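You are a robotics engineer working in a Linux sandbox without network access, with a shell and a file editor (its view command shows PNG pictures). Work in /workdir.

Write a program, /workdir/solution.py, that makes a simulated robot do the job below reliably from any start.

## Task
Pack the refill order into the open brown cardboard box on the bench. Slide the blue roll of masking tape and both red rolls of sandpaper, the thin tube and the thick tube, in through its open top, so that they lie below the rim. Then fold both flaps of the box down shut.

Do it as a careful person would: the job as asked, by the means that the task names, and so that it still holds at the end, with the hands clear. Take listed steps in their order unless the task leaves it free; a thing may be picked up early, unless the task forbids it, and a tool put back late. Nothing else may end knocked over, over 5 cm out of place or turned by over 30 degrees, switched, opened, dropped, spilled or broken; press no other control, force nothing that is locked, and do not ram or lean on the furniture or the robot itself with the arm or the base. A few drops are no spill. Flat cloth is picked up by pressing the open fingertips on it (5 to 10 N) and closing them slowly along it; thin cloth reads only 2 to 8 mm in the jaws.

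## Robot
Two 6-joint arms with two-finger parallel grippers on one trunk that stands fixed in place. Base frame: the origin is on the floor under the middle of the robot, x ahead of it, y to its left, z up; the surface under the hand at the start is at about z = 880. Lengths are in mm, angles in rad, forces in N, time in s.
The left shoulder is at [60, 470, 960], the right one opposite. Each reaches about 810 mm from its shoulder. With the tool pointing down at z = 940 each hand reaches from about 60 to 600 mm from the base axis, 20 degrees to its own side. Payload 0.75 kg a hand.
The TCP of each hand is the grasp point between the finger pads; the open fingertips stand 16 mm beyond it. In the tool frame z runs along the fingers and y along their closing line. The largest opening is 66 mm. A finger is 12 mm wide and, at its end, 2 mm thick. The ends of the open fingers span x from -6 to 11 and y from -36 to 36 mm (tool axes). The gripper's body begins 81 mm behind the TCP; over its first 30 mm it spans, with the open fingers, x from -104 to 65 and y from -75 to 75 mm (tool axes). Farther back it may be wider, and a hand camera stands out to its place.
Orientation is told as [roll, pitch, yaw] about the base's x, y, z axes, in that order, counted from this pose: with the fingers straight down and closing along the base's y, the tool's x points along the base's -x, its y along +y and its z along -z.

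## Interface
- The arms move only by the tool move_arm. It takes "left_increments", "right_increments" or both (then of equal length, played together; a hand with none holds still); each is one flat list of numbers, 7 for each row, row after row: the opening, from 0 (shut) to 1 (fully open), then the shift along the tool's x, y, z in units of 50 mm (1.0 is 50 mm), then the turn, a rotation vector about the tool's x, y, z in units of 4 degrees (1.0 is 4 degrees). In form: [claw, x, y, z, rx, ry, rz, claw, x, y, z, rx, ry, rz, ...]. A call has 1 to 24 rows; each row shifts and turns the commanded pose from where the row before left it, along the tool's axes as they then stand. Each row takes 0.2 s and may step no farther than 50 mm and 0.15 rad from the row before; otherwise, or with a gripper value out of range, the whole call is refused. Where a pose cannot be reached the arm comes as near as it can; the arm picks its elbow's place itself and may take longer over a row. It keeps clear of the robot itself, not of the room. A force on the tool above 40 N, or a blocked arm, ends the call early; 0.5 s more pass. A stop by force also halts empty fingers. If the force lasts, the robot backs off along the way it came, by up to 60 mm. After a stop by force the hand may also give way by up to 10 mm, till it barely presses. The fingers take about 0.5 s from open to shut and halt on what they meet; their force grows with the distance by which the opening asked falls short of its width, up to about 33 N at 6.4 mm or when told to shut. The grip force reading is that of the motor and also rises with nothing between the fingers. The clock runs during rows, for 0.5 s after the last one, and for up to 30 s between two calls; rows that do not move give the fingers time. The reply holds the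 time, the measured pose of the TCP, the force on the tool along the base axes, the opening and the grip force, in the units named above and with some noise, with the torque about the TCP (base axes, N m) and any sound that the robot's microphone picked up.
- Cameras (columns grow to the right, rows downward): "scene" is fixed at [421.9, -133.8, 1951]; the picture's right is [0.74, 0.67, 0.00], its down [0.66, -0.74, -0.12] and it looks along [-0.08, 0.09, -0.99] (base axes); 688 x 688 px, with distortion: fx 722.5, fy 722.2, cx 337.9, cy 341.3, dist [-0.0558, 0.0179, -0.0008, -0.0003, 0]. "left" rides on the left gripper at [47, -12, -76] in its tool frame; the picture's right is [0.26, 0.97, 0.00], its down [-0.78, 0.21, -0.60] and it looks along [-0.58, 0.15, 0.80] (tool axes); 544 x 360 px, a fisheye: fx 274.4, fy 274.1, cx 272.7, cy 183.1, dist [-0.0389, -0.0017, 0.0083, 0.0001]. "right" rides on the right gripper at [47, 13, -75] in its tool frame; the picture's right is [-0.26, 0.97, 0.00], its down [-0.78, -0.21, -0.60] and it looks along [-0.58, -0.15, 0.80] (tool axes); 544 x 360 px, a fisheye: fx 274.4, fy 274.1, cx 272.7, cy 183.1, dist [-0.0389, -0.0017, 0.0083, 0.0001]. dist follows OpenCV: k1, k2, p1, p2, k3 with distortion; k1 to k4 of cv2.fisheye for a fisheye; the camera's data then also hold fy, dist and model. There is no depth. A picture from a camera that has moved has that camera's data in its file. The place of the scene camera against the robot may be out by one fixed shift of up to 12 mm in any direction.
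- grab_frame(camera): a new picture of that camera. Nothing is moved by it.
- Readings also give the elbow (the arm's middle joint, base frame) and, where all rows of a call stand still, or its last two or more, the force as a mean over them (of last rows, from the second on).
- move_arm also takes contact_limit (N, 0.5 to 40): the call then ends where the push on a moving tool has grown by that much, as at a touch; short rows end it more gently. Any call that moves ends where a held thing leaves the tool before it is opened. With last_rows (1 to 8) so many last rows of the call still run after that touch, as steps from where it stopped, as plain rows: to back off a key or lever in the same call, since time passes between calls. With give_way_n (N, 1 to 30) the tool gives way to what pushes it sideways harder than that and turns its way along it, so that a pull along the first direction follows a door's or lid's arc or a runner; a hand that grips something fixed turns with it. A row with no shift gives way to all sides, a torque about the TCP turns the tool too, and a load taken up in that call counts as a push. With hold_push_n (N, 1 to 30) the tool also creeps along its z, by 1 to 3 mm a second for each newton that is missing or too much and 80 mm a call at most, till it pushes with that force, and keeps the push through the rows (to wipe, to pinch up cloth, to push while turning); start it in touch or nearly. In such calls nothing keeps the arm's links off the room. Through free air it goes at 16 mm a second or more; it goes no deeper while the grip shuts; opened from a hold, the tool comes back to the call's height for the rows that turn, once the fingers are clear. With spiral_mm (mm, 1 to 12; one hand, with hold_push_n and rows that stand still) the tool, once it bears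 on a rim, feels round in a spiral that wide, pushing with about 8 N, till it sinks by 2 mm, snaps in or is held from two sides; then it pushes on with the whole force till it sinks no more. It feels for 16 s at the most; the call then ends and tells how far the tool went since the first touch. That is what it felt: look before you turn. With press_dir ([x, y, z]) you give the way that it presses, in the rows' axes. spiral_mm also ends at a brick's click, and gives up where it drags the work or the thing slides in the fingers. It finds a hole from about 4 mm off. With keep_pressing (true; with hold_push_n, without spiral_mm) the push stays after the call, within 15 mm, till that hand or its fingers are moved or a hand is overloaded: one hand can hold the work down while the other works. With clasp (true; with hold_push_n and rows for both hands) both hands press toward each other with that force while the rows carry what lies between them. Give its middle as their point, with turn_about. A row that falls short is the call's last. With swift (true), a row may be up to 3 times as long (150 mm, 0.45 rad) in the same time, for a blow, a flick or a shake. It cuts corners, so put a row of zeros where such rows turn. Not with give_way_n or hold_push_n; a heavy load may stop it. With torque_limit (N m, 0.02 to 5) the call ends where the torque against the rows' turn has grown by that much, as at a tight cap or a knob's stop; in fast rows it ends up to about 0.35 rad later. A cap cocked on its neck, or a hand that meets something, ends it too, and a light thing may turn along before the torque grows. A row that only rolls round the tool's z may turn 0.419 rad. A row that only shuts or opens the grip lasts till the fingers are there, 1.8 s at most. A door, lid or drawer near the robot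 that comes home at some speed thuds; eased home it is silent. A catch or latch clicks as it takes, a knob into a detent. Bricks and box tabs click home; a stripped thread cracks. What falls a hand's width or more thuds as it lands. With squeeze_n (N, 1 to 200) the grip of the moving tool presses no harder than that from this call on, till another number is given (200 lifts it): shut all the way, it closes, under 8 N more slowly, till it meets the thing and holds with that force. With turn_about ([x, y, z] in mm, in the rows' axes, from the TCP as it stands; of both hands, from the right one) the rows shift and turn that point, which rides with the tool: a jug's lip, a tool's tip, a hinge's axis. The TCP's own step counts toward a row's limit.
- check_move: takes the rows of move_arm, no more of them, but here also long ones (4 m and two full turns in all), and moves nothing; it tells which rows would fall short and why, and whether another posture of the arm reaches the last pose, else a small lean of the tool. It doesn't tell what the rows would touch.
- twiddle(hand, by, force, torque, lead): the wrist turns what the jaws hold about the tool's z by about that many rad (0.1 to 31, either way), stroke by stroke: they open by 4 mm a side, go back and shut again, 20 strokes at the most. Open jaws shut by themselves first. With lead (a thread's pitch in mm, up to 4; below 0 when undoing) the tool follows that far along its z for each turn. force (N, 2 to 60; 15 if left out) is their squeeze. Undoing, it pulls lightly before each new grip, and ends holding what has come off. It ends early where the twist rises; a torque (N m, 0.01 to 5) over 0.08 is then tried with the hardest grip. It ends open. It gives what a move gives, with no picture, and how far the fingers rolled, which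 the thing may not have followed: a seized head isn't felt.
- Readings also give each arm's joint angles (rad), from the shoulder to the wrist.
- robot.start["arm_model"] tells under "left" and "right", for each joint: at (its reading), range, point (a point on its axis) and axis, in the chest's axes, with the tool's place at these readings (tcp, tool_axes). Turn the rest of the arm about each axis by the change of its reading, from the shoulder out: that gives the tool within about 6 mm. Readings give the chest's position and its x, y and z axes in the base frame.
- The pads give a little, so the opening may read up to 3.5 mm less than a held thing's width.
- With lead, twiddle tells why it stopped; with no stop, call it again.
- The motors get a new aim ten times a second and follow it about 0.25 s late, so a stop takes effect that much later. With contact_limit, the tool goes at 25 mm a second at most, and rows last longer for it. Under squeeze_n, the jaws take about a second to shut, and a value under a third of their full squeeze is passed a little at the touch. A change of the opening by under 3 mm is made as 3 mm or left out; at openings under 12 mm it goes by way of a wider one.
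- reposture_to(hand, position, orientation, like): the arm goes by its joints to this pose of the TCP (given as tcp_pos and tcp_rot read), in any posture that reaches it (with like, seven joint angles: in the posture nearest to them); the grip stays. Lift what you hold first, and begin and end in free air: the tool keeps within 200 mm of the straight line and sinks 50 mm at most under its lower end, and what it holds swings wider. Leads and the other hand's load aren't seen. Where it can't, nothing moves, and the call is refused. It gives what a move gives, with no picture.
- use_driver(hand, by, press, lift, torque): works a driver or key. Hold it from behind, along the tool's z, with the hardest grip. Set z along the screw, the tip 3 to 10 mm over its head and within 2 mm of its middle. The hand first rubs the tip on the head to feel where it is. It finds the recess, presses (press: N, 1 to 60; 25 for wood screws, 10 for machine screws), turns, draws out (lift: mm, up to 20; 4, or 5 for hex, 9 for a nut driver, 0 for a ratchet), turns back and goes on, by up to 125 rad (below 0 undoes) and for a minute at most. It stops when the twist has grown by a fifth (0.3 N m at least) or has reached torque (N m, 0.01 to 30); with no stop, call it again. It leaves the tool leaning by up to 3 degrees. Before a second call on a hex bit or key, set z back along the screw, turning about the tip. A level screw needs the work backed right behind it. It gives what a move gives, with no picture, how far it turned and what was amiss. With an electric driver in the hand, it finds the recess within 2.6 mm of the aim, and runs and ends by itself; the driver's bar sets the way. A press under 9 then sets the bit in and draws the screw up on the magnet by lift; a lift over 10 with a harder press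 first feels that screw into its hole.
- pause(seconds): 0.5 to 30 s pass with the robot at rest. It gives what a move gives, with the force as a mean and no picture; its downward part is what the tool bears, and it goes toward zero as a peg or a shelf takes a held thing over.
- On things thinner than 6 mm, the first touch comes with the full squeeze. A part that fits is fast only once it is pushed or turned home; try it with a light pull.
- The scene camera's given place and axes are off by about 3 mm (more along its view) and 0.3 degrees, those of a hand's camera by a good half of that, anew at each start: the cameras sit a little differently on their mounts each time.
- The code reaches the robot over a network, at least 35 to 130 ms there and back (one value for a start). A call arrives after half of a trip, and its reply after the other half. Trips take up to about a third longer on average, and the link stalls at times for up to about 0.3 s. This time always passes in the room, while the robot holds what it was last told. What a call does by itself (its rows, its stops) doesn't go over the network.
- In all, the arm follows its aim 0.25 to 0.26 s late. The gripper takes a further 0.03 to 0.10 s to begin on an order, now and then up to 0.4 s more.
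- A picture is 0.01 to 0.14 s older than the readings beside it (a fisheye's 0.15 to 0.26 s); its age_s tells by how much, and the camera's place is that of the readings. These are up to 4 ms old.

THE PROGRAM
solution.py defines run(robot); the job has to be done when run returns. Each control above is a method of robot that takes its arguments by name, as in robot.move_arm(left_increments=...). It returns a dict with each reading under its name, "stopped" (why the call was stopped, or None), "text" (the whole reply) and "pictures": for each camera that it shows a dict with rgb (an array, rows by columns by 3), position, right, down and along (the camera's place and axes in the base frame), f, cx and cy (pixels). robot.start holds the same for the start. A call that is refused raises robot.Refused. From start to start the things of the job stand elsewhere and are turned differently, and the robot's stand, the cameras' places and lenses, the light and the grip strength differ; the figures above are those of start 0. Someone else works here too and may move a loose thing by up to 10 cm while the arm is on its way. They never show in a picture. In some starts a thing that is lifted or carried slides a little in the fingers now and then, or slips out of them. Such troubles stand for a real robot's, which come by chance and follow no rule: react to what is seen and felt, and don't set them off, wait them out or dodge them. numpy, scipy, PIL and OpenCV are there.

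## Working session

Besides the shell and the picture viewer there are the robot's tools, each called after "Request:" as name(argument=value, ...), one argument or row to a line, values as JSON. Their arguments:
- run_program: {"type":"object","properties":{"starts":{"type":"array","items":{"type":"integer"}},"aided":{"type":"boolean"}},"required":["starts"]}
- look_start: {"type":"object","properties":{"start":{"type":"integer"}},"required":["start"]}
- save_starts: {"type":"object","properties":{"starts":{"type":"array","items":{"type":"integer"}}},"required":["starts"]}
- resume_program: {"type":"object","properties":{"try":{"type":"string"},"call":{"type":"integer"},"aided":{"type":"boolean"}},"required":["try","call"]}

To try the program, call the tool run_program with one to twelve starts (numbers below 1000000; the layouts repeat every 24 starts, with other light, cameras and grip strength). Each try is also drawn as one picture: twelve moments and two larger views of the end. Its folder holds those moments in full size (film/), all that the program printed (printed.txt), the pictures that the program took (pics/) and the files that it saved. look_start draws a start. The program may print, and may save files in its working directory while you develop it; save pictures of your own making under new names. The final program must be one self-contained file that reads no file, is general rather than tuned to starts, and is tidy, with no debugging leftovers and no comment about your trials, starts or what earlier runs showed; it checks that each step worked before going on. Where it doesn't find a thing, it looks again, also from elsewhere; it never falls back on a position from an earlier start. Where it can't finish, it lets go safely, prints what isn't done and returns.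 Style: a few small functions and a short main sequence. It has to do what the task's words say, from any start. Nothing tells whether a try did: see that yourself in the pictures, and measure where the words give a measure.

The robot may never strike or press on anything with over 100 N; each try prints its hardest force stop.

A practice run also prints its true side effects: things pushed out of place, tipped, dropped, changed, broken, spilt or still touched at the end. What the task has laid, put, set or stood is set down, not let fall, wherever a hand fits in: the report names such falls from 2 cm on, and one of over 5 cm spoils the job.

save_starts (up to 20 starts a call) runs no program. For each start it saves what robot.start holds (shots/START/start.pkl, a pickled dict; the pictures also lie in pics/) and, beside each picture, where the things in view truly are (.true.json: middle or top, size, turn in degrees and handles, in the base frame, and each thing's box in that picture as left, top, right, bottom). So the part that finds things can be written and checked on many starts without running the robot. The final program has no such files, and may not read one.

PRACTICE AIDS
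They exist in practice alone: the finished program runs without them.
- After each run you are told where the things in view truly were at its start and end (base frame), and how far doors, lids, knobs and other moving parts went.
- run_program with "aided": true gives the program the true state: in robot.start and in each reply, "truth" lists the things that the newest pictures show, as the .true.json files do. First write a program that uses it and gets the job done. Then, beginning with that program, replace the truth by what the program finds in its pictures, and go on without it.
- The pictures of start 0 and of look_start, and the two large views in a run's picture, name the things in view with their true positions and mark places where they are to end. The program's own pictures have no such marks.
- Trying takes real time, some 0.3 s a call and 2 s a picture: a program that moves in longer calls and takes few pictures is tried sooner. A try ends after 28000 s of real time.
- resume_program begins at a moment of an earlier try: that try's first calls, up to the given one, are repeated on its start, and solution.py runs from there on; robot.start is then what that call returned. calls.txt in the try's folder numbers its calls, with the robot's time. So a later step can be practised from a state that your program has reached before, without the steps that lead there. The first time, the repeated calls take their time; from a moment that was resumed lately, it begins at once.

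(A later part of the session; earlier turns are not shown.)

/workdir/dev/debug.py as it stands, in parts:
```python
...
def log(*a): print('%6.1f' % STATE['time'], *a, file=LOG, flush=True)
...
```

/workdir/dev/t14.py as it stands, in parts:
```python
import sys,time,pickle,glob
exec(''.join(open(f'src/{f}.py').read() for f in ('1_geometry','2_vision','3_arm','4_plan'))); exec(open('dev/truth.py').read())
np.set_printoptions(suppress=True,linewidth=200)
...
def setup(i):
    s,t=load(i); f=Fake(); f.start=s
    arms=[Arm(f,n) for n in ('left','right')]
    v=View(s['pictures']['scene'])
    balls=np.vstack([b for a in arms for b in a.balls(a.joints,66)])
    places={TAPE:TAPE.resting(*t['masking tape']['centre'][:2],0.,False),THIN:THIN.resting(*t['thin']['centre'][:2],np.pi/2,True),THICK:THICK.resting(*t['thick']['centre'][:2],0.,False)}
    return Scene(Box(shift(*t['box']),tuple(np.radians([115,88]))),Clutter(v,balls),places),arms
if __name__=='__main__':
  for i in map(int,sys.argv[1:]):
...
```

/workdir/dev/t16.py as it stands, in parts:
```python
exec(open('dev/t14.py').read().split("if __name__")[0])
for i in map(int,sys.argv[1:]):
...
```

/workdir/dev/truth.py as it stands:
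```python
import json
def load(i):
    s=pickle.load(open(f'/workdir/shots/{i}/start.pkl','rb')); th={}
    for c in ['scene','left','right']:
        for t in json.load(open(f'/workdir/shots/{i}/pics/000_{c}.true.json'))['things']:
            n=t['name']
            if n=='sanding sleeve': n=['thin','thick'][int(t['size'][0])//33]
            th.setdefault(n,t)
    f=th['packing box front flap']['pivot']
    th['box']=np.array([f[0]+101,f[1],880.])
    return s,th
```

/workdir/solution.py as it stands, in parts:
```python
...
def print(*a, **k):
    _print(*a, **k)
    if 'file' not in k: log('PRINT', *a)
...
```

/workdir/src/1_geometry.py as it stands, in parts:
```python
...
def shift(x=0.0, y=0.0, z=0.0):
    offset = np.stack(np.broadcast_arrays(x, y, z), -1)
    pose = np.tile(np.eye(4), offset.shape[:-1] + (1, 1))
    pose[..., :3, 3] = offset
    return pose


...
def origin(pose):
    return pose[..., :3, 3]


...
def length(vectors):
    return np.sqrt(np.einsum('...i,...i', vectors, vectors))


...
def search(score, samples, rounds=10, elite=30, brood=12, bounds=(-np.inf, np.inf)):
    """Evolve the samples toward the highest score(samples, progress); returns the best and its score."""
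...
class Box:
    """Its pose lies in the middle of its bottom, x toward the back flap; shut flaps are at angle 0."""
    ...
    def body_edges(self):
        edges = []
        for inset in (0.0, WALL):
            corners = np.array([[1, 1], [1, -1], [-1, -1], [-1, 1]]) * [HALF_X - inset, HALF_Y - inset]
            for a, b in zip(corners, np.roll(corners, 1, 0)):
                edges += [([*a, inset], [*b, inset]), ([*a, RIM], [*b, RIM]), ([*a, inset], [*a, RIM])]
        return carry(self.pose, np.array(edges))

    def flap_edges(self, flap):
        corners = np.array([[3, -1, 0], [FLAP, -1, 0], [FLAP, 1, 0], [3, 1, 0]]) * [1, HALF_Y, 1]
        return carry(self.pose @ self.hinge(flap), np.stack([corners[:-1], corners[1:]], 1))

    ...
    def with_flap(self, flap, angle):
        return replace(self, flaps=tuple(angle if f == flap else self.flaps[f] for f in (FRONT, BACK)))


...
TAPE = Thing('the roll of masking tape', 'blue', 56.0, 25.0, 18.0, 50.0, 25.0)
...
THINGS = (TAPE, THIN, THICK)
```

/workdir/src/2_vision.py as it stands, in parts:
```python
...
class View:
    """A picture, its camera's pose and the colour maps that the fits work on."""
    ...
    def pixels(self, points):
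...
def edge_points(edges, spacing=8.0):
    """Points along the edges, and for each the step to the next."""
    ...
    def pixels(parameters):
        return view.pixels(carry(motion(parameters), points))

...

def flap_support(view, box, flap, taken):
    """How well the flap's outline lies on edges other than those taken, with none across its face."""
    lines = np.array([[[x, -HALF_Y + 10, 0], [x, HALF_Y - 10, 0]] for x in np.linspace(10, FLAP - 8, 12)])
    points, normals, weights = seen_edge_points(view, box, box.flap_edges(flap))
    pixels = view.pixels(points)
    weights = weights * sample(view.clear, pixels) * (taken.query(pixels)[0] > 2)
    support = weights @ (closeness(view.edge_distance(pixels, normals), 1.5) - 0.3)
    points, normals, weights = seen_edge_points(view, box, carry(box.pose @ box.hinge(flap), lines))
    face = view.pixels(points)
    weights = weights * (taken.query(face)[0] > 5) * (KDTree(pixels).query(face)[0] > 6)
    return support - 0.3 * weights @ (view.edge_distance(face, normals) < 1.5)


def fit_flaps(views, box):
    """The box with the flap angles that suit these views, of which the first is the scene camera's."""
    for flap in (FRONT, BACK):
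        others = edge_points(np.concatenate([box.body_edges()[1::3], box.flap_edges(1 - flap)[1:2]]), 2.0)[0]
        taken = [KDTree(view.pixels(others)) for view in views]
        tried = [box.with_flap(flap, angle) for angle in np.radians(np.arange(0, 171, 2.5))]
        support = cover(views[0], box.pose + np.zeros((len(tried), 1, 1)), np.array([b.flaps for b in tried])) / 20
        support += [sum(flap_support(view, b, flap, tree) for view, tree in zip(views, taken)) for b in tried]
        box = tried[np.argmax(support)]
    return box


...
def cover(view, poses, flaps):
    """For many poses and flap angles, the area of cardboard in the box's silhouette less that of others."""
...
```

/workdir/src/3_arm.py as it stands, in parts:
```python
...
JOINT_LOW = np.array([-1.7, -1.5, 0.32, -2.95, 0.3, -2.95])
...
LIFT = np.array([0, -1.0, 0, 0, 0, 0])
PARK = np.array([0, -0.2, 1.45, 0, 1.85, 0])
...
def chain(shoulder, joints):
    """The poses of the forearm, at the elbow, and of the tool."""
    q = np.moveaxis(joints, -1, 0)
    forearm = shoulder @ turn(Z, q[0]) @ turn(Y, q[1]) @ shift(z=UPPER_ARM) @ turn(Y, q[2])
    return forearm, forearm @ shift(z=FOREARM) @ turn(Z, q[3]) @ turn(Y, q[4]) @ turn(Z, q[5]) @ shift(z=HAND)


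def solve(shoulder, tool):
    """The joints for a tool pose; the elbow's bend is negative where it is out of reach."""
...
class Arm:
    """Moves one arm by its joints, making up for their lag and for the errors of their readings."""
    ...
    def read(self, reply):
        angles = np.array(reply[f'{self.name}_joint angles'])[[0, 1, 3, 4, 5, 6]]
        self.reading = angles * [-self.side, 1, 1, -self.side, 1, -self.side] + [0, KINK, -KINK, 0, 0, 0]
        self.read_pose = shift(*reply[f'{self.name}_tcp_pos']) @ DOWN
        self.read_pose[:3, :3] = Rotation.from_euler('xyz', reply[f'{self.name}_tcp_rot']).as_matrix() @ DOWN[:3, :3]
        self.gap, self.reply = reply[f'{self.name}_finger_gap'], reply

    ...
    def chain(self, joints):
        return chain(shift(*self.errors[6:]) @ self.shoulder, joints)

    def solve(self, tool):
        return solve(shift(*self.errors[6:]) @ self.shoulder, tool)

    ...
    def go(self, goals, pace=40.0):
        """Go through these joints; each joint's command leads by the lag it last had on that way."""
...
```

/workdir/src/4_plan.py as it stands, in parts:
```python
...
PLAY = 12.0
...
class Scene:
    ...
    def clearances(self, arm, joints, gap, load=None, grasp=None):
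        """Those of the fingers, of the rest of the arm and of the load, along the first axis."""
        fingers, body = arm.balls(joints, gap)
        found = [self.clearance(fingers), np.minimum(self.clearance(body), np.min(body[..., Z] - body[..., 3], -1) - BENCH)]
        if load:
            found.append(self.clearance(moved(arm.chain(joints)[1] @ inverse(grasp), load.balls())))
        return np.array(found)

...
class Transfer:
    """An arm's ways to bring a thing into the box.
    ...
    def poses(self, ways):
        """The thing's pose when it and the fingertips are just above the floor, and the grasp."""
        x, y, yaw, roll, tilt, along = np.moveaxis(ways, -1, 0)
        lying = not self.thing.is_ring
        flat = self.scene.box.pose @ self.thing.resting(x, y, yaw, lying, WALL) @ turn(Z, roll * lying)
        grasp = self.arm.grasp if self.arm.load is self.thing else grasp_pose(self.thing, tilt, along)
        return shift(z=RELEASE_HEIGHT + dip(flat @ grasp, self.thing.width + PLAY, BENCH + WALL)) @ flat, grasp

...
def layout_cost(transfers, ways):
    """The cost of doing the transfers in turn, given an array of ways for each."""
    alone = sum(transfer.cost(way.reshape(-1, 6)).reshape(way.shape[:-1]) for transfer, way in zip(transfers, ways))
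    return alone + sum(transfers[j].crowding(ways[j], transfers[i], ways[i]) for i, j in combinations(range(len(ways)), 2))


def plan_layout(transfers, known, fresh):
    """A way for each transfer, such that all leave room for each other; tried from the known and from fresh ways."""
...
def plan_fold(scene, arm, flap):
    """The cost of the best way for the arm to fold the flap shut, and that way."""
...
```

```bash
cd /workdir/runs/010_start2; grep -n "PRINT" log.txt | cut -c1-110; grep -B16 "PRINT Looking again: the fingers missed" log.txt | cut -c1-190; echo; grep -B6 -A12 "PRINT Looking again: something is in the way of the right" log.txt | cut -c1-190
```

```text
39:  86.2 PRINT Looking again: the fingers missed the roll of masking tape.
132: 291.4 PRINT Looking again: something is in the way of the right hand.
135: 294.6 PRINT Looking again: right arm: stopped in row 9 (right hand): the force on the tool passed its lim
138: 296.9 PRINT Looking again: right arm: stopped in row 5 (right hand): the force on the tool passed its lim
182: 378.5 PRINT Looking again: right arm: stopped in row 5 (right hand): the force on the tool passed its lim
185: 380.9 PRINT Looking again: right arm: stopped in row 5 (right hand): the force on the tool passed its lim
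226: 470.7 PRINT Looking again: right arm: stopped in row 4 (right hand): the force on the tool passed its lim
229: 472.8 PRINT Looking again: right arm: stopped in row 4 (right hand): the force on the tool passed its lim
232: 475.0 PRINT Looking again: right arm: stopped in row 4 (right hand): the force on the tool passed its lim
273: 552.4 PRINT Looking again: right arm: stopped in row 6 (right hand): the force on the tool passed its lim
276: 554.8 PRINT Looking again: right arm: stopped in row 5 (right hand): the force on the tool passed its lim
417: 869.7 PRINT Looking again: something is in the way of the left hand.
485:1031.3 PRINT Not done: ['folding the front flap']
  50.4   found thin  [ 433.1 -202.5  893. ] axis [ -0. 100.   0.] [0.87] 4.7s
  50.4   found thick [ 481.4 -267.3  937.5] axis [  0.   0. 100.] [0.68] 4.7s
  50.4 == pack the roll of masking tape
  50.4   plan roll  l 2.09 at [31.9 62.5] [214.    0.8   1.5] 7.0 walls [40. 18.  7.] things 95 strain 0.00 pickcost 0.16 6.5s
  50.4 == pick left the roll of masking tape 
  65.2   grip l 50.0 49.9 0.1
  73.4   go l [ 409.  317. 1012.] err [-1.3 -3.1  3.1] dq [-0.4 -0.4 -0.  -0.2 -0.1 -0. ] lag [-0.   0.   0.5  0.   0.1 -0.1] F [-9.3, 3.5, 0.0] gap 49.9
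  74.5   refit pic 6 roll  [442.3 283.4 892.5] axis [  0.   0. 100.] by [3.8 0.9 0. ] [0. 0. 0.] matched 0.91 of 0.95 OK
  76.5   go l [411. 321. 964.] err [-1.3  0.8 -1.6] dq [ 0.   0.1  0.3  0.   0.1 -0.4] lag [-0.2  0.2 -0.2  0.2  0.1 -0.1] F [1.8, -2.2, 5.9] gap 49.9
  77.8   refit pic 7 roll  [441.8 282.9 892.5] axis [  0.   0. 100.] by [-0.5 -0.5  0. ] [0. 0. 0.] matched 0.81 of 0.94 OK
  80.0   go l [414. 320. 912.] err [1.4 2.4 0.7] dq [ 0.5 -0.  -0.1 -0.1  0.2 -0.1] lag [ 0.4  0.1 -0.3  0.   0.3  0.2] F [2.4, -0.4, 6.9] gap 49.9
  80.8   go l [412. 318. 906.] err [ 0.4 -0.3  1.3] dq [ 0.1 -0.2 -0.1 -0.1 -0.1 -0.1] lag [ 0.5 -0.1 -0.3  0.   0.1  0.2] F [-1.6, 2.5, 8.1] gap 49.8
  81.7   go l [412. 318. 903.] err [ 0.8 -0.6  1.5] dq [ 0.1 -0.2 -0.  -0.1 -0.2 -0.1] lag [ 0.5 -0.2 -0.2  0.  -0.   0.2] F [2.0, 1.6, 11.4] gap 49.6
  82.5   go l [412. 318. 902.] err [ 1.1 -0.5  3.3] dq [-0.1 -0.4 -0.   0.1 -0.2 -0.2] lag [ 0.4 -0.7 -0.2  0.2 -0.1  0.1] F [-1.6, 3.1, 14.8] gap 49.4
  85.2   grip l 0 0.0 20.4
  86.2   grip l 50.0 49.6 0.1
  86.2 PRINT Looking again: the fingers missed the roll of masking tape.

 278.5 == set_down right 
 284.5   go r [ 442.   17. 1062.] err [-0.2 -1.  -1.8] dq [-0.  -0.3  0.9  0.1 -0.2 -0.1] lag [-0.   0.5  0.4 -0.1  0.2  0.1] F [-15.2, -19.4, -9.4] gap 24.3
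 286.3   go r [ 446.   22. 1024.] err [ 0.3 -0.2 -1.7] dq [-0.   0.2  0.1  0.  -0.  -0.1] lag [-0.   0.7  0.2 -0.2  0.4  0.1] F [-12.1, -16.0, -3.9] gap 24.3
 287.9   go r [449.  25. 981.] err [ 1.   0.9 -0.4] dq [-0.   0.9 -1.4  0.   0.7 -0.1] lag [-0.   1.5 -1.3 -0.2  1.1  0.1] F [-20.8, -27.0, -8.4] gap 24.3
 289.8   go r [449.  26. 950.] err [1.6 1.9 7.7] dq [-0.   0.2 -1.7  0.   0.6 -0.1] lag [-0.   1.5 -1.5 -0.2  1.2  0.1] F [-21.3, -27.8, -7.8] gap 24.3
 291.4   go r [449.  26. 932.] err [ 1.5  2.1 11.8] dq [-0.  -1.2  0.5  0.1 -1.  -0.1] lag [-0.   0.3 -0.  -0.1  0.1  0.1] F [5.1, 6.7, 7.0] gap 24.3
 291.4 PRINT Looking again: something is in the way of the right hand.
 291.4 == survey
 293.7   text move_arm stopped in row 9 (right hand): the force on the tool passed its limit at 40 N (the readings are from after the stop); the commanded pose is now the measured one
 294.6 PRINT Looking again: right arm: stopped in row 9 (right hand): the force on the tool passed its limit at 40 N (the readings are from after the stop); the commanded pose is now the mea
 294.6 == survey
 296.0   text move_arm stopped in row 5 (right hand): the force on the tool passed its limit at 40 N (the readings are from after the stop); the commanded pose is now the measured one
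 296.9 PRINT Looking again: right arm: stopped in row 5 (right hand): the force on the tool passed its limit at 40 N (the readings are from after the stop); the commanded pose is now the mea
 296.9 == survey
 303.9   go r [ 282. -479. 1158.] err [-1.4  0.6  4. ] dq [ 0.2 -0.9 -0.  -0.  -0.5 -0.3] lag [ 0.6  1.3 -0.  -0.1 -0.3  0.3] F [11.5, 1.7, 9.5] gap 24.3
 303.9   TRUE thin ([252.0, -471.0, 1154.0], -89.0, 86)
 303.9   box pic 26 [463.9  65.6 880. ] -0.0 [115.   87.5] 0.68 0.9s
 308.8   go l [ 402.  156. 1167.] err [ 1.7  1.1 -2.5] dq [ 0.2  0.2  0.2  0.1  0.  -0. ] lag [0.6 0.7 0.5 0.1 0.5 0.1] F [-18.4, 14.1, -16.4] gap 30.3
 309.9   TRUE thin ([251.0, -472.0, 1154.0], -89.0, 85)
```

```bash
cd /workdir/runs/; for s in 0 2 3 4 5 6; do echo "start $s: $(grep ' flaps ' 010_start$s/log.txt | sed 's/.*-> //; s/ [0-9.]*s$//' | tr '\n' ' ' | tr -s ' ')"; grep -c thud 010_start$s/log.txt; done; grep -B5 -A3 "box has moved" 010_start5/log.txt | cut -c1-170; grep "  box " 010_start5/log.txt | cut -c1-100 | head -5
```

```text
start 0: [115. 87.5] 5 [115. 87.5] 5 [115. 87.5] 5 [115. 87.5] 5 [ 0. 87.5] 5 [0. 2.5] 5 
2
start 2: [115. 87.5] 5 [115. 87.5] 5 [115. 87.5] 5 [115. 87.5] 5 [115. 87.5] 5 [115. 87.5] 5 [115. 87.5] 5 [ 0. 87.5] 5 [5. 0.] 5 [5. 0.] 5 [5. 0.] 5 [7.5 0. ] 5 [5. 0.] 5 [5. 0.] 5 
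1
start 3: [117.5 85. ] 5 [117.5 85. ] 5 [117.5 85. ] 5 [117.5 85. ] 5 [ 0. 87.5] 5 [0. 2.5] 5 
2
start 4: [115. 87.5] 5 [115. 87.5] 5 [115. 87.5] 5 [115. 87.5] 5 [ 0. 87.5] 5 [0. 0.] 5 
1
start 5: [115. 90.] 5 [115. 90.] 5 [115. 90.] 5 [115. 90.] 5 [115. 90.] 5 [ 0. 87.5] 5 [0. 2.5] 5 
2
start 6: [115. 87.5] 5 [115. 87.5] 5 [115. 87.5] 5 [115. 87.5] 5 [ 0. 87.5] 5 [0. 2.5] 4 
2
  81.5   refit pic 8 roll  [ 527.    75.6 1098.4] axis [-19.  11.  98.] by [ 2.9  0.3 -5.9] [-3.7 -4.9  0.9] matched 0.43 of 0.69 OK
  81.5   cal l pic 8 share 0.41 [-0.5 -0.3 -0.3 -1.9 -0.7 -1.4] [-9.2  3.2 -0.5] left over [ 2.5 -0.1 -1. ]
  81.5   plan roll  l 2.50 at [33.6 60.7] [173.2  22.4 -14.5] -12.0 walls [17.  5.  6.] things 92 strain 0.00 pickcost 0.00 2.1s
  81.5   TRUE masking tape ([543.0, 84.0, 1093.0], 128.0, 17)
  81.5   box pic 9 [514.5  10.4 880. ] 0.1 [115.  90.] 0.59 1.1s
  81.5 PRINT Looking again: the box has moved.
  81.5 == survey
  91.1   go l [ 279.  472. 1159.] err [-4.4 -1.2  4.6] dq [-0.2 -1.  -0.1 -0.1  0.4 -0.1] lag [-0.4  1.1  0.2  0.1 -0.2 -0.3] F [11.0, -1.2, 6.6] gap 15.3
  91.1   TRUE masking tape ([285.0, 429.0, 1152.0], 46.0, 10)
   6.3   box pic 1 [508.2   8.8 880. ] -0.3 [107.5 105. ] 0.56 6.7s
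  81.5   box pic 9 [514.5  10.4 880. ] 0.1 [115.  90.] 0.59 1.1s
  91.1   box pic 10 [514.6   9.3 880. ] 0.1 [115.  90.] 0.62 1.1s
 144.4   box pic 16 [515.8  10.7 880. ] -0.1 [115.  90.] 0.60 1.1s
 169.1   box pic 17 [515.    9.4 880. ] 0.2 [115.  90.] 0.63 1.1s
```

```bash
cd /workdir/runs/010_start2; awk '$1>=86.3 && $1<=100' log.txt | grep TRUE; awk '$1>=360 && $1<=388' log.txt | cut -c1-175;  awk '$1>=455 && $1<=471' log.txt | cut -c1-175; awk '$1>=540 && $1<=553' log.txt | cut -c1-175; awk '$1>=860 && $1<=870' log.txt | cut -c1-175; sed -n '100,104p' calls.txt | cut -c1-300
```

```text
  95.4   TRUE masking tape ([423.0, 325.0, 892.0], 66.0, 0)
 362.8   go r [ 444.   25. 1076.] err [-1.5  0.9  3.3] dq [ 0.2 -0.  -0.5 -0.2  0.3 -0.5] lag [-0.   0.3  0.5 -0.2 -0.2 -0.2] F [-0.3, -0.2, 5.1] gap 24.3
 364.6   go r [ 448.   29. 1029.] err [-1.9  0.6 -5.2] dq [ 0.3  0.4 -0.1 -0.2  0.4 -0.5] lag [ 0.1  0.7  0.3 -0.2 -0.  -0.2] F [-9.7, -11.7, -2.7] gap 24.3
 366.4   go r [453.  31. 991.] err [ 0.8 -1.   2.7] dq [-0.1  0.3 -0.9 -0.1  0.7 -0.5] lag [ 0.1  1.  -0.5 -0.   0.2 -0.2] F [-8.9, -8.7, -0.4] gap 24.3
 368.2   go r [454.  30. 958.] err [ 1.7 -1.9  7.8] dq [-0.1 -0.7 -0.1 -0.4  0.2 -0.2] lag [ 0.1  0.3  0.2 -0.3 -0.   0.1] F [4.4, 5.6, 7.7] gap 24.3
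 369.7   go r [454.  30. 925.] err [ 1.8 -1.5 -2.7] dq [-0.1  0.2  0.1 -0.4 -0.1 -0.2] lag [ 0.1  0.5  0.4 -0.3 -0.3  0.1] F [6.7, 7.8, 6.8] gap 24.3
 370.5   go r [453.  29. 917.] err [ 1.4 -2.  -0.6] dq [-0.1  0.3 -0.6 -0.4  0.7 -0.2] lag [ 0.1  0.8 -0.3 -0.3  0.5  0.1] F [-4.3, -5.1, 3.4] gap 24.3
 373.0   grip r 38.0 38.2 0.1
 376.2   go r [ 453.   27. 1030.] err [  4.1   2.9 -32.1] dq [ 0.   2.5  0.7 -0.2 -0.6  0. ] lag [ 0.   3.7 -0.9 -0.2  0.9 -0.1] F [7.4, 9.1, -3.0] gap 38.2
 376.2 == survey
 377.7   text move_arm stopped in row 5 (right hand): the force on the tool passed its limit at 40 N (the readings are from after the stop); the commanded pose is now the meas
 378.5 PRINT Looking again: right arm: stopped in row 5 (right hand): the force on the tool passed its limit at 40 N (the readings are from after the stop); the commanded pose
 378.5 == survey
 380.1   text move_arm stopped in row 5 (right hand): the force on the tool passed its limit at 40 N (the readings are from after the stop); the commanded pose is now the meas
 380.9 PRINT Looking again: right arm: stopped in row 5 (right hand): the force on the tool passed its limit at 40 N (the readings are from after the stop); the commanded pose
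 380.9 == survey
 456.0   go r [ 481. -272.  994.] err [ 0.2  0.6 -7.7] dq [0.  0.9 0.  0.3 0.  0. ] lag [ 0.1  2.1  0.4  0.5  0.1 -0.2] F [5.5, 4.1, -7.1] gap 36.6
 464.6   go r [ 490.   48. 1135.] err [-0.7  1.1 -4. ] dq [ 0.1 -0.1  0.8  0.  -0.4  0.3] lag [-0.1  0.   1.5 -0.2 -0.3 -0. ] F [-20.2, -25.2, -14.2] gap 35.5
 465.7   TRUE thick ([500.0, 70.0, 1137.0], -29.0, 105)
 465.7   refit pic 40 thick [ 492.    65.7 1137.9] axis [26. 93. 25.] by [-2.3  2.4 -4.4] [-1.8  2.2  1.3] matched 0.63 of 0.92 OK
 465.7   cal r pic 40 share 0.66 [-0.5 -0.3  0.1  1.6 -1.1 -0.7] [-8.6 -8.4 -0.3] left over [ 0.2  0.3 -0.8]
 465.7   plan thick r 0.48 at [45.  14.6] [ 69.7 -12.2  33.5] -32.0 walls [20. 17. 14.] things 7 strain 0.00 pickcost 0.00 0.6s
 465.7   box pic 41 [463.5  65.5 880. ] -0.1 [115.   87.5] 0.69 1.1s
 465.7 == set_down right 
 469.9   text move_arm stopped in row 4 (right hand): the force on the tool passed its limit at 40 N (the readings are from after the stop); the commanded pose is now the meas
 470.7 PRINT Looking again: right arm: stopped in row 4 (right hand): the force on the tool passed its limit at 40 N (the readings are from after the stop); the commanded pose
 470.7 == survey
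 541.0   go r [ 501.   56. 1032.] err [-0.4 -0.8 -4.3] dq [-0.1  0.1  0.4  0.   0.2 -0.3] lag [-0.1  0.4  0.9  0.   0.2 -0.2] F [-18.3, -21.9, -5.5] gap 34.5
 542.8   go r [504.  60. 990.] err [ 0.2 -0.3  3.7] dq [ 0.1 -0.3  0.1 -0.2 -0.1 -0.2] lag [-0.   0.1  1.1 -0.2 -0.2 -0.1] F [-2.7, -4.0, 3.5] gap 34.5
 544.6   go r [504.  61. 944.] err [ 0.4  0.9 -0.4] dq [ 0.1  0.4 -0.9 -0.2  0.5 -0.1] lag [-0.   0.5  0.1 -0.2  0.5  0.1] F [-7.1, -7.9, 2.3] gap 34.5
 546.1   go r [503.  60. 922.] err [0.1 0.7 1.8] dq [ 0.1  0.2 -0.6 -0.3  0.5 -0. ] lag [-0.   0.7 -0.2 -0.3  0.5  0.1] F [-2.5, -2.1, 4.2] gap 34.5
 547.1   go r [502.  59. 910.] err [-0.3  0.3  0.9] dq [ 0.1  0.1 -0.4 -0.3  0.3  0.1] lag [ 0.1  0.8 -0.6 -0.3  0.2  0.2] F [-0.5, -1.4, 3.3] gap 34.5
 549.7   grip r 52.0 51.4 0.0
 551.5   text move_arm stopped in row 6 (right hand): the force on the tool passed its limit at 40 N (the readings are from after the stop); the commanded pose is now the meas
 552.4 PRINT Looking again: right arm: stopped in row 6 (right hand): the force on the tool passed its limit at 40 N (the readings are from after the stop); the commanded pose
 552.4 == survey
 862.1   grip l 0 0.0 3.1
 866.7   go l [ 409.   96. 1122.] err [-1.8 -2.2  2.2] dq [-0.6  0.5 -1.4  0.5  0.8  0.8] lag [ 0.7  2.5 -1.8 -0.8  1.5  0.6] F [-20.4, 22.4, -19.0] gap 0.0
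 866.7   box pic 78 [460.7  64.5 880. ] 0.5 [5. 0.] 0.57 0.9s
 869.7   go l [ 428.   98. 1089.] err [10.   7.7 11. ] dq [ 1.3 -1.2  0.1  0.4 -1.1  0.5] lag [ 0.6  1.4 -0.4 -0.9  0.3  0.2] F [2.5, -3.8, 7.5] gap 0.0
 869.7 PRINT Looking again: something is in the way of the left hand.
 869.7 == survey
100 242.4 s move_arm
101 251.7 s move_arm
102 257.1 s move_arm
103 258.0 s move_arm
104 259.1 s pause
```

```bash
cd /workdir && cat > dev/e4.py <<'EOF'
def run(robot):
    np.set_printoptions(suppress=True, linewidth=200, precision=1)
    out = open('log.txt', 'w')
    arms = [Arm(robot, n) for n in ('left', 'right')]
    for a in arms: a.go(PARK)
    a = arms[1]
    for bend in (0.7, 0.55, 0.45, 0.35):
        for first in (0.1, -0.06):
            lo = np.array([0.75, 1.22 - bend / 2, bend, 0.0, 0.95, 0.0])
            row = []
            try:
                a.go(lo + 0.25 * LIFT + [0, 0, first, 0, 0, 0], 20); a.go(lo + 0.25 * LIFT, 20)
                for lift, pace in ((0.15, 14), (0.05, 14), (0, 14), (0.2, 20), (0.0, 40), (0.25, 40)):
                    try:
                        a.go(lo + lift * LIFT, pace)
                        row.append('%2.0f(%4.1f %4.1f)' % (length(np.array(a.reply['right_ft_force'])), *np.degrees(a.reading - a.command)[1:3]))
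                    except Setback: row.append('STOP')
            except Setback: row.append('STOP0')
            print(bend, first, round(a.chain(lo)[1][2, 3]), *row, file=out)
    a.go(PARK, 20)
EOF
cat src/1_geometry.py src/2_vision.py src/3_arm.py dev/e4.py > solution.py; python - <<'EOF'
exec(open('/workdir/solution.py').read())
for bend in (0.7,0.35): print(origin(chain(shift(60,-470,960),np.array([0.75,1.22-bend/2,bend,0,0.95,0]))[1]))
EOF
```

```text
[535.68525576 -26.85329968 995.03128047]
[ 574.20609641    9.0325791  1026.2848193 ]
```

```bash
cd /workdir && sed -i 's/1.22 - bend \/ 2, bend, 0.0, 0.95/1.0 - bend \/ 2, bend, 0.0, 1.1/' dev/e4.py && cat src/1_geometry.py src/2_vision.py src/3_arm.py dev/e4.py > solution.py; python - <<'EOF'
exec(open('/workdir/solution.py').read())
for bend in (0.7,0.35): print(origin(chain(shift(60,-470,960),np.array([0.75,1.0-bend/2,bend,0,1.1,0]))[1]))
EOF
```

```text
[ 502.84638836  -57.4458723  1115.29203136]
[ 538.33533237  -24.3844977  1153.84362896]
```

Request:
run_program(
  starts=[2],
  aided=true,
)

```text
start 2: the program ran to its end; ended at 161 s after 73 calls; force stops 2, the hardest at 40 N; side effects: none; picture: runs/011_start2/film.png
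truly, at the start (base frame, mm): sanding sleeve middle [440.0, -197.0, 893.0], turned 0.0 degrees; packing box inside top [470.0, 70.0, 884.0], turned -90.0 degrees; sanding sleeve middle [488.0, -264.0, 937.0], turned 96.0 degrees; masking tape middle [445.0, 286.0, 892.0], turned 68.0 degrees; packing box front flap middle [348.0, 70.0, 1028.0], turned to 115.0 degrees (shut 0.0, open 200.0); packing box back flap middle [569.0, 70.0, 1032.0], turned to 88.0 degrees (shut 0.0, open 200.0); packing box middle [470.0, 70.0, 930.0], turned -90.0 degrees
truly, at the end (base frame, mm): sanding sleeve middle [440.0, -197.0, 893.0], turned 0.0 degrees; packing box inside top [470.0, 70.0, 884.0], turned -90.0 degrees; sanding sleeve middle [488.0, -264.0, 937.0], turned 96.0 degrees; masking tape middle [445.0, 286.0, 892.0], turned 68.0 degrees; packing box front flap middle [348.0, 70.0, 1028.0], turned to 115.0 degrees (shut 0.0, open 200.0); packing box back flap middle [569.0, 70.0, 1032.0], turned to 88.0 degrees (shut 0.0, open 200.0); grimy cabinet lock middle [359.0, 590.0, 890.0], turned -88.0 degrees; shop scale tare button middle [481.0, -580.0, 944.0], slid to -0.0 (shut 0.0, open 2.0); ultrasonic bath start button middle [477.0, 560.0, 916.0], slid to -0.0 (shut 0.0, open 4.0); grimy cabinet lock middle [429.0, 590.0, 890.0], turned -90.0 degrees; shop scale middle [625.0, -520.0, 1090.0], turned -90.0 degrees; tarnished brass finger plate middle [355.0, 790.0, 886.0], turned -94.0 degrees
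truly, parts that move: packing box front flap turns from 0 (shut) to 200 (open) degrees: 115 at the start, 115 to 115 on the way, 115 at the end; packing box back flap turns from 0 (shut) to 200 (open) degrees: 88 at the start, 88 to 88 on the way, 88 at the end; ultrasonic bath start button slides from 0 (shut) to 4 (open) mm: -0 at the start, -0 to -0 on the way, -0 at the end; shop scale tare button slides from 0 (shut) to 2 (open) mm: -0 at the start, -0 to -0 on the way, -0 at the end
```

```bash
cd /workdir && cat runs/011_start2/log.txt
```

```text
0.7 0.1 1115  8( 0.0  0.2) 31( 0.5  0.5) 23( 0.5  0.4)  8( 2.7  0.4)  5( 0.2  0.1) 12( 2.9 -0.3)
0.7 -0.06 1115 15( 0.5  0.2)  6( 0.4  0.2) 10( 0.1  0.4)  8( 2.9  0.0) 10( 0.3  0.4) 23( 2.1  0.6)
0.55 0.1 1132  9( 0.2  0.3) 34( 0.8  0.1) 19( 0.7 -0.1) 27( 2.6  0.2) 24( 0.8 -0.3) 11( 2.7  0.2)
0.55 -0.06 1132 32( 0.6  0.4) 15( 0.5  0.1)  5( 0.8 -0.9) 15( 2.9 -0.1) 33( 0.8 -0.2) 25( 2.7 -0.6)
0.45 0.1 1143 30( 0.4  0.6)  8( 0.5 -0.0) 12( 0.3  0.1) 11( 3.0 -0.0) 37( 0.6  0.5)  9( 2.4  0.8)
0.45 -0.06 1143 33( 0.3  0.8) 11( 0.1  0.8) 13( 0.2  0.8) 18( 2.4  0.8) 11(-0.3  1.3) 10( 2.5  1.5)
0.35 0.1 1154  5(-0.2  1.6) 12( 0.2  0.8) 22( 0.8 -0.1) STOP 27( 0.5  0.2) STOP
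0.35 -0.06 1154 33( 0.5  0.1) 22( 0.5  0.3)  5(-0.1  1.1) 13( 2.3  0.7) 33( 0.2  1.4) 12( 2.9 -0.4)
```

```bash
cd /workdir && cat > dev/inhand.py <<'EOF'
import sys,re,glob,cv2,numpy as np
ims=[]
for d in sys.argv[2:]:
    L=open(d+'/log.txt').read().split('\n')
    for i,l in enumerate(L):
        m=re.search(r'refit pic (\d+) (\w+)',l)
        if m and 'cal' in L[i+1] and 'plan' in L[i+2] and m[2] in sys.argv[1].split(','):
            print(d[-8:],l[15:150],'|',L[i-1][14:70] if 'TRUE' in L[i-1] else '', L[i+1][15:35])
            im=cv2.imread(f'{d}/o/{int(m[1]):02d}.jpg'); cv2.putText(im,d[-8:]+' '+m[1],(5,350),0,.6,(255,255,255),2); ims.append(im)
ims=ims[:9]; ims+=[np.zeros_like(ims[0])]*(-len(ims)%3)
cv2.imwrite('dev/z.png',np.vstack([np.hstack(ims[i:i+3]) for i in range(0,len(ims),3)]))
EOF
python dev/inhand.py roll runs/010_start*; grep -B1 -A1 -h thud runs/010_start[05]/log.txt | cut -c1-120
```

```text
0_start0 pic 8 roll  [ 496.5   85.1 1088.4] axis [-22.  23.  95.] by [ 0.  -1.2  1. ] [ 0.3 -0.4 -2.1] matched 0.68 of 0.79 OK | masking tape ([495.0, 86.0, 1089.0], -6.0, 17) pic 8 share 0.54 [-0
0_start2 pic 15 roll  [ 431.3  134.7 1066.5] axis [-17.  22.  96.] by [6.7 1.9 3.5] [ 1.8 -3.5 -1.4] matched 0.52 of 0.66 OK | masking tape ([439.0, 138.0, 1067.0], -139.0, 17) pic 15 share 0.55 [-
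0_start3 pic 8 roll  [ 490.3  144.3 1076.5] axis [-25.  21.  94.] by [2.7 0.5 3.3] [-1.7 -0.5 -0.6] matched 0.75 of 0.81 OK | masking tape ([497.0, 134.0, 1079.0], -31.0, 16) pic 8 share 0.52 [ 0
0_start4 pic 8 roll  [ 490.2  144.1 1074.8] axis [-24.  19.  95.] by [-0.7 -0.1  1.1] [-1.2 -0.4 -1. ] matched 0.69 of 0.79 OK | masking tape ([493.0, 135.0, 1072.0], 155.0, 17) pic 8 share 0.57 [ 0
0_start5 pic 8 roll  [ 527.    75.6 1098.4] axis [-19.  11.  98.] by [ 2.9  0.3 -5.9] [-3.7 -4.9  0.9] matched 0.43 of 0.69 OK | masking tape ([543.0, 85.0, 1094.0], 128.0, 18) pic 8 share 0.41 [-0
0_start5 pic 15 roll  [ 540.    80.  1099.1] axis [-23.  27.  94.] by [-3.5  0.5 12.1] [-1.1  4.3  1.2] matched 0.46 of 0.61 OK | masking tape ([552.0, 87.0, 1094.0], 130.0, 26) pic 15 share 0.47 [ 
0_start6 pic 8 roll  [ 486.4   81.2 1090.2] axis [-21.  23.  95.] by [-0.6 -0.  -1.6] [-0.3 -0.8 -1.7] matched 0.67 of 0.75 OK | masking tape ([491.0, 90.0, 1089.0], 163.0, 18) pic 8 share 0.54 [-1
 372.5   go l [ 291.   70. 1038.] err [ 0.5 -2.4  2.5] dq [-0.1  0.1 -0.5 -0.  -0.  -0.3] lag [ 0.2  0.3  0.5 -0.5  0.1 
 379.7   text move_arm heard: thud
 379.7   go l [ 439.   74. 1000.] err [ 0.5 -0.5  4.3] dq [-0.1 -0.5  0.1  0.2 -0.3 -0.2] lag [ 0.  -0.2  0.6  0.3 -0.2 
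--
 446.0   go l [503. 104. 999.] err [-1.1 -0.9  4.1] dq [-0.1 -1.1  1.5 -0.1 -1.2  0.7] lag [ 0.2 -0.7  2.7 -0.2 -1.   0.
 447.4   text move_arm heard: thud
 447.4   go l [503. 104. 998.] err [-0.6 -0.8  3.1] dq [-0.1 -0.5  0.4  0.1 -0.4  0.7] lag [ 0.2 -0.8  2.3 -0.1 -0.9  0.
--
 427.2   go l [ 339.   93. 1036.] err [ 1.1  1.9 -1.7] dq [ 0.1  0.2  0.1  0.3  0.4 -0.8] lag [ 0.1  0.1  0.8  0.2 -0.2 
 434.3   text move_arm heard: thud
 434.3   go l [ 479.   89. 1004.] err [-0.3 -0.   8.9] dq [ 0.  -1.3  0.8 -0.1 -0.7  0. ] lag [-0.1 -1.1  2.8 -0.1 -1.4 
--
 496.5   go l [ 677.  117. 1057.] err [-0.7 -0.4 -1.2] dq [-0.1 -0.4  1.  -0.3 -0.3  1.1] lag [ 0.1 -0.4  2.  -0.4 -0.6 
 503.6   text move_arm heard: thud
 503.6   go l [ 548.  107. 1002.] err [ 1.6 -1.7  7.2] dq [-0.1 -0.8  0.4  0.2 -1.2 -0.3] lag [ 0.2 -1.3  3.1  0.  -1.9 
```

View /workdir/dev/z.png

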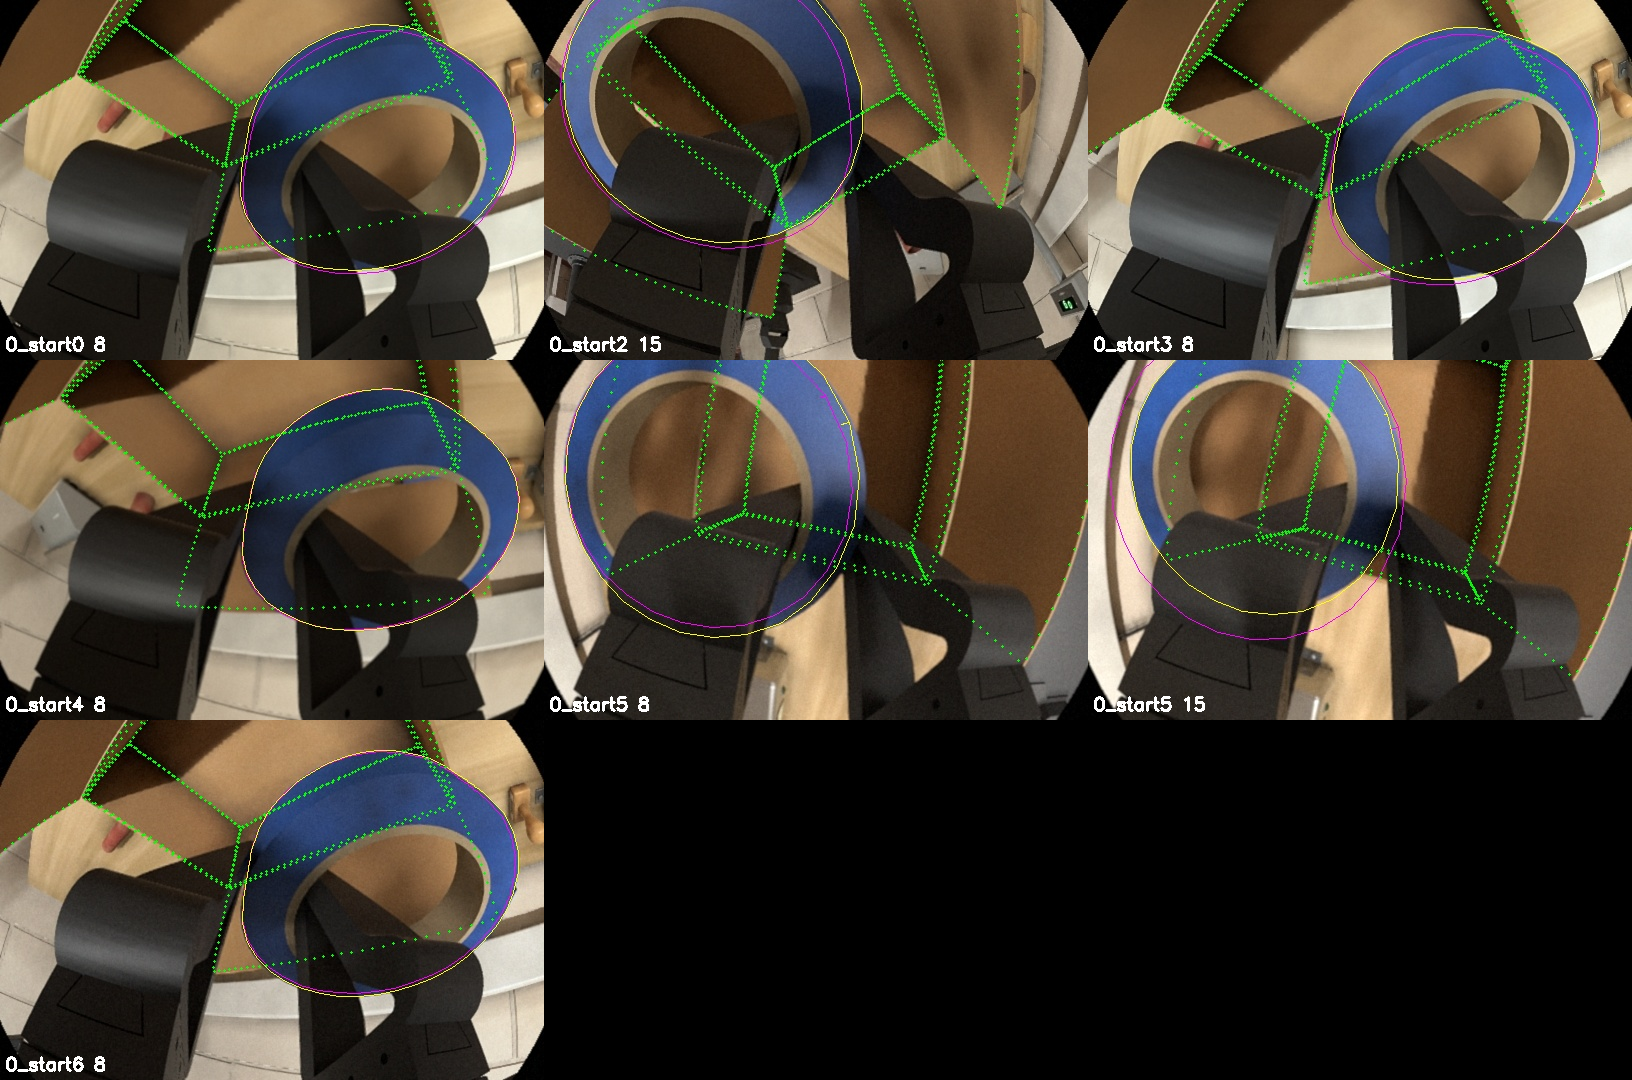

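```bash
cd /workdir && cat > dev/t17.py <<'EOF'
import sys,pickle,glob
exec(''.join(open(f'src/{f}.py').read() for f in ('1_geometry','2_vision')))
np.set_printoptions(suppress=True,linewidth=220,precision=0)
def support(views,box,flap,angles,ex):
    others = edge_points(np.concatenate([box.body_edges()[1::3], box.flap_edges(1 - flap)[1:2]]), 2.0)[0]
    taken = [KDTree(view.pixels(others)) for view in views]
    tried = [box.with_flap(flap, a) for a in angles]
    c = cover(views[0], box.pose + np.zeros((len(tried), 1, 1)), np.array([b.flaps for b in tried])) / 20
    s = np.array([sum(flap_support(view, b, flap, tree) for view, tree in zip(views, taken)) for b in tried])
    return c-c[0],s
src=open('src/2_vision.py').read()
fs=src[src.index('def flap_support'):src.index('def fit_flaps')]
for d in sys.argv[1:]:
    D=[x for x in pickle.load(open(d+'/dump.pkl','rb')) if x[0]=='flaps']
    for _,vs,pose,flaps,truth in D[-2:]:
        views=[]
        for pic,p in vs: v=View(pic); v.pose=p; views.append(v)
        t=[truth['packing box front flap'],truth['packing box back flap']]
        box=Box(pose,tuple(np.radians(t)))
        for f in (0,1):
            if t[f]>40: continue
            for ex in (2,4):
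                exec(fs.replace('[0] > 2)','[0] > %d)'%ex))
                c,s=support(views,box,f,np.radians([0,2.5,5,7.5,10,12.5,15,20,30]),ex)
                print(d[-8:],t,f,ex,s,c if ex==4 else '')
EOF
export OMP_NUM_THREADS=1; python dev/t17.py runs/010_start[0235] > /tmp/a.txt &
cat > dev/t18.py <<'EOF'
exec(open('dev/t14.py').read().split("if __name__")[0])
for i in map(int,sys.argv[1:]):
  for low in (0.32,0.45,0.58):
    JOINT_LOW[2]=low
    sc,arms=setup(i); known={}; out=[]
    for k,th in enumerate(THINGS):
        tr=[Transfer(sc,arms[int(t is not TAPE)],t) for t in THINGS[k:]]
        known=plan_layout(tr,known,5); a=tr[0].arm
        target,g=tr[0].poses(known[th]); q1=a.solve(target@g)
        c1=np.min([replace(sc,places={}).clearances(a,q1+LIFT*l,th.width+PLAY,th,g) for l in np.linspace(0,.25,12)],0)
        out+=['%.2f'%layout_cost(tr,[known[t.thing][None] for t in tr])[0],c1.round(),'%.2f |'%q1[2]]
        sc.places[th]=shift(z=-5)@target
    sc.box=sc.box.with_flap(0,0.)
    print(i,low,*out,'%.2f'%min(plan_fold(sc,a,1)[0] for a in arms),flush=True)
EOF
python dev/t18.py 1 2 5 10; wait; cat /tmp/a.txt
```

```text
1 0.32 3.04 [50. 23.  8.] 0.89 | 2.26 [22. 10. 16.] 0.32 | 1.10 [44. 12. 11.] 0.32 | 0.28
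1 0.45 3.54 [48. 23.  9.] 0.91 | 2.55 [17.  4. 11.] 0.45 | 0.90 [36. 12. 25.] 0.45 | 0.28
1 0.58 3.96 [46. 25.  8.] 0.92 | 3.18 [21.  2. 13.] 0.58 | 1.19 [41.  7. 13.] 0.58 | 0.29
2 0.32 1.94 [39. 17.  9.] 0.77 | 1.31 [27. 14. 17.] 0.32 | 0.66 [22. 11. 19.] 0.32 | 0.28
2 0.45 2.25 [38. 20. 13.] 0.84 | 1.71 [26. 13. 17.] 0.45 | 0.79 [17.  7. 17.] 0.45 | 0.29
2 0.58 2.50 [35. 13. 10.] 0.78 | 1.92 [34.  7. 30.] 0.58 | 0.73 [15. 10. 16.] 0.58 | 0.39
5 0.32 2.36 [30.  9.  3.] 0.57 | 1.14 [24. 14. 16.] 0.33 | 0.59 [24. 10. 22.] 0.32 | 0.45
5 0.45 2.18 [19. 12.  7.] 0.47 | 1.37 [23. 12. 16.] 0.45 | 0.78 [29.  8. 17.] 0.45 | 0.47
5 0.58 2.90 [32.  8.  5.] 0.59 | 1.43 [26. 12. 16.] 0.58 | 0.81 [24. 12. 15.] 0.58 | 0.51
10 0.32 1.50 [19. 11. 10.] 0.54 | 0.78 [36. 18. 17.] 0.71 | 0.37 [20. 24. 23.] 0.46 | 0.31
10 0.45 1.51 [19. 11. 10.] 0.54 | 0.79 [37. 18. 17.] 0.71 | 0.36 [20. 24. 24.] 0.46 | 0.34
10 0.58 1.56 [19. 10. 10.] 0.58 | 0.83 [34. 17. 19.] 0.58 | 0.43 [17. 21. 22.] 0.58 | 0.39
0_start0 [-0.0, 88.0] 0 2 [ 56.  19.  -4. -19. -28. -37. -39. -47. -59.] 
0_start0 [-0.0, 88.0] 0 4 [ 56.  22.  -0. -16. -26. -34. -37. -46. -58.] [  0.  -2.  -3.  -4.  -6.  -8.  -9. -12. -16.]
0_start0 [-0.0, -0.0] 0 2 [  2.  -9. -15. -15. -25. -21. -24. -39. -50.] 
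0_start0 [-0.0, -0.0] 0 4 [ -2.  -2.  -7. -16. -24. -32. -36. -38. -48.] [  0.  -2.  -3.  -5.  -6.  -8.  -9. -12. -17.]
0_start0 [-0.0, -0.0] 1 2 [  2.  13.  -8. -23. -31. -37. -40. -41. -43.] 
0_start0 [-0.0, -0.0] 1 4 [  0.   0. -17. -28. -32. -34. -37. -39. -42.] [  0.  -2.  -2.  -3.  -5.  -8.  -8. -11. -16.]
0_start2 [-0.0, -0.0] 0 2 [  3.  -6.   7.  -0. -17. -28. -36. -43. -49.] 
0_start2 [-0.0, -0.0] 0 4 [ -0.  -2.  -3. -10. -22. -27. -32. -39. -46.] [ 0. -0. -1. -2. -3. -4. -3. -5. -8.]
0_start2 [-0.0, -0.0] 1 2 [ -2.  11. -23. -31. -33. -35. -36. -31. -43.] 
0_start2 [-0.0, -0.0] 1 4 [ -3.  -3. -20. -29. -31. -33. -34. -35. -41.] [  0.   0.  -2.  -2.  -2.  -3.  -6.  -6. -10.]
0_start2 [-0.0, -0.0] 0 2 [  4.  -7.   8.   4. -16. -27. -35. -41. -48.] 
0_start2 [-0.0, -0.0] 0 4 [ -0.  -3.  -3. -10. -21. -25. -31. -39. -45.] [ 0. -0. -1. -2. -3. -4. -3. -7. -8.]
0_start2 [-0.0, -0.0] 1 2 [ -3.  16. -19. -31. -36. -37. -37. -33. -42.] 
0_start2 [-0.0, -0.0] 1 4 [ -4.  -2. -16. -29. -34. -35. -35. -37. -40.] [  0.  -0.  -2.  -2.  -2.  -4.  -6.  -6. -10.]
0_start3 [-0.0, 88.0] 0 2 [ 60.  19.  -8. -12. -19. -36. -46. -52. -58.] 
0_start3 [-0.0, 88.0] 0 4 [ 60.  22.  -6. -12. -17. -34. -43. -47. -56.] [  0.  -1.  -2.  -2.  -4.  -5.  -6.  -8. -10.]
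0_start3 [-0.0, -0.0] 0 2 [  2.  -4.  -9. -20. -28. -20. -24. -37. -49.] 
0_start3 [-0.0, -0.0] 0 4 [ -0.  -0.  -4. -15. -23. -30. -33. -34. -48.] [  0.  -1.  -2.  -3.  -4.  -5.  -6.  -8. -10.]
0_start3 [-0.0, -0.0] 1 2 [  1.   8. -21. -20. -28. -33. -38. -42. -43.] 
0_start3 [-0.0, -0.0] 1 4 [  0.  -2. -18. -27. -30. -32. -36. -39. -40.] [  0.  -1.  -2.  -3.  -5.  -6.  -6.  -9. -11.]
0_start5 [-0.0, 88.0] 0 2 [ 46.  25. -15. -32. -40. -37. -48. -48. -55.] 
0_start5 [-0.0, 88.0] 0 4 [ 46.  29. -12. -30. -38. -35. -46. -45. -53.] [ 0. -1. -1. -2. -2. -3. -3. -5. -7.]
0_start5 [-0.0, -0.0] 0 2 [  2.  -8.   1. -17. -31. -37. -40. -45. -50.] 
0_start5 [-0.0, -0.0] 0 4 [ -2.  -3.  -6. -19. -28. -36. -39. -43. -47.] [ 0. -1. -1. -2. -3. -4. -4. -6. -7.]
0_start5 [-0.0, -0.0] 1 2 [  1.   4. -23. -32. -33. -34. -33. -38. -38.] 
0_start5 [-0.0, -0.0] 1 4 [  0.   1. -20. -29. -31. -32. -31. -36. -35.] [ 0. -2. -2. -3. -4. -5. -5. -7. -9.]
```

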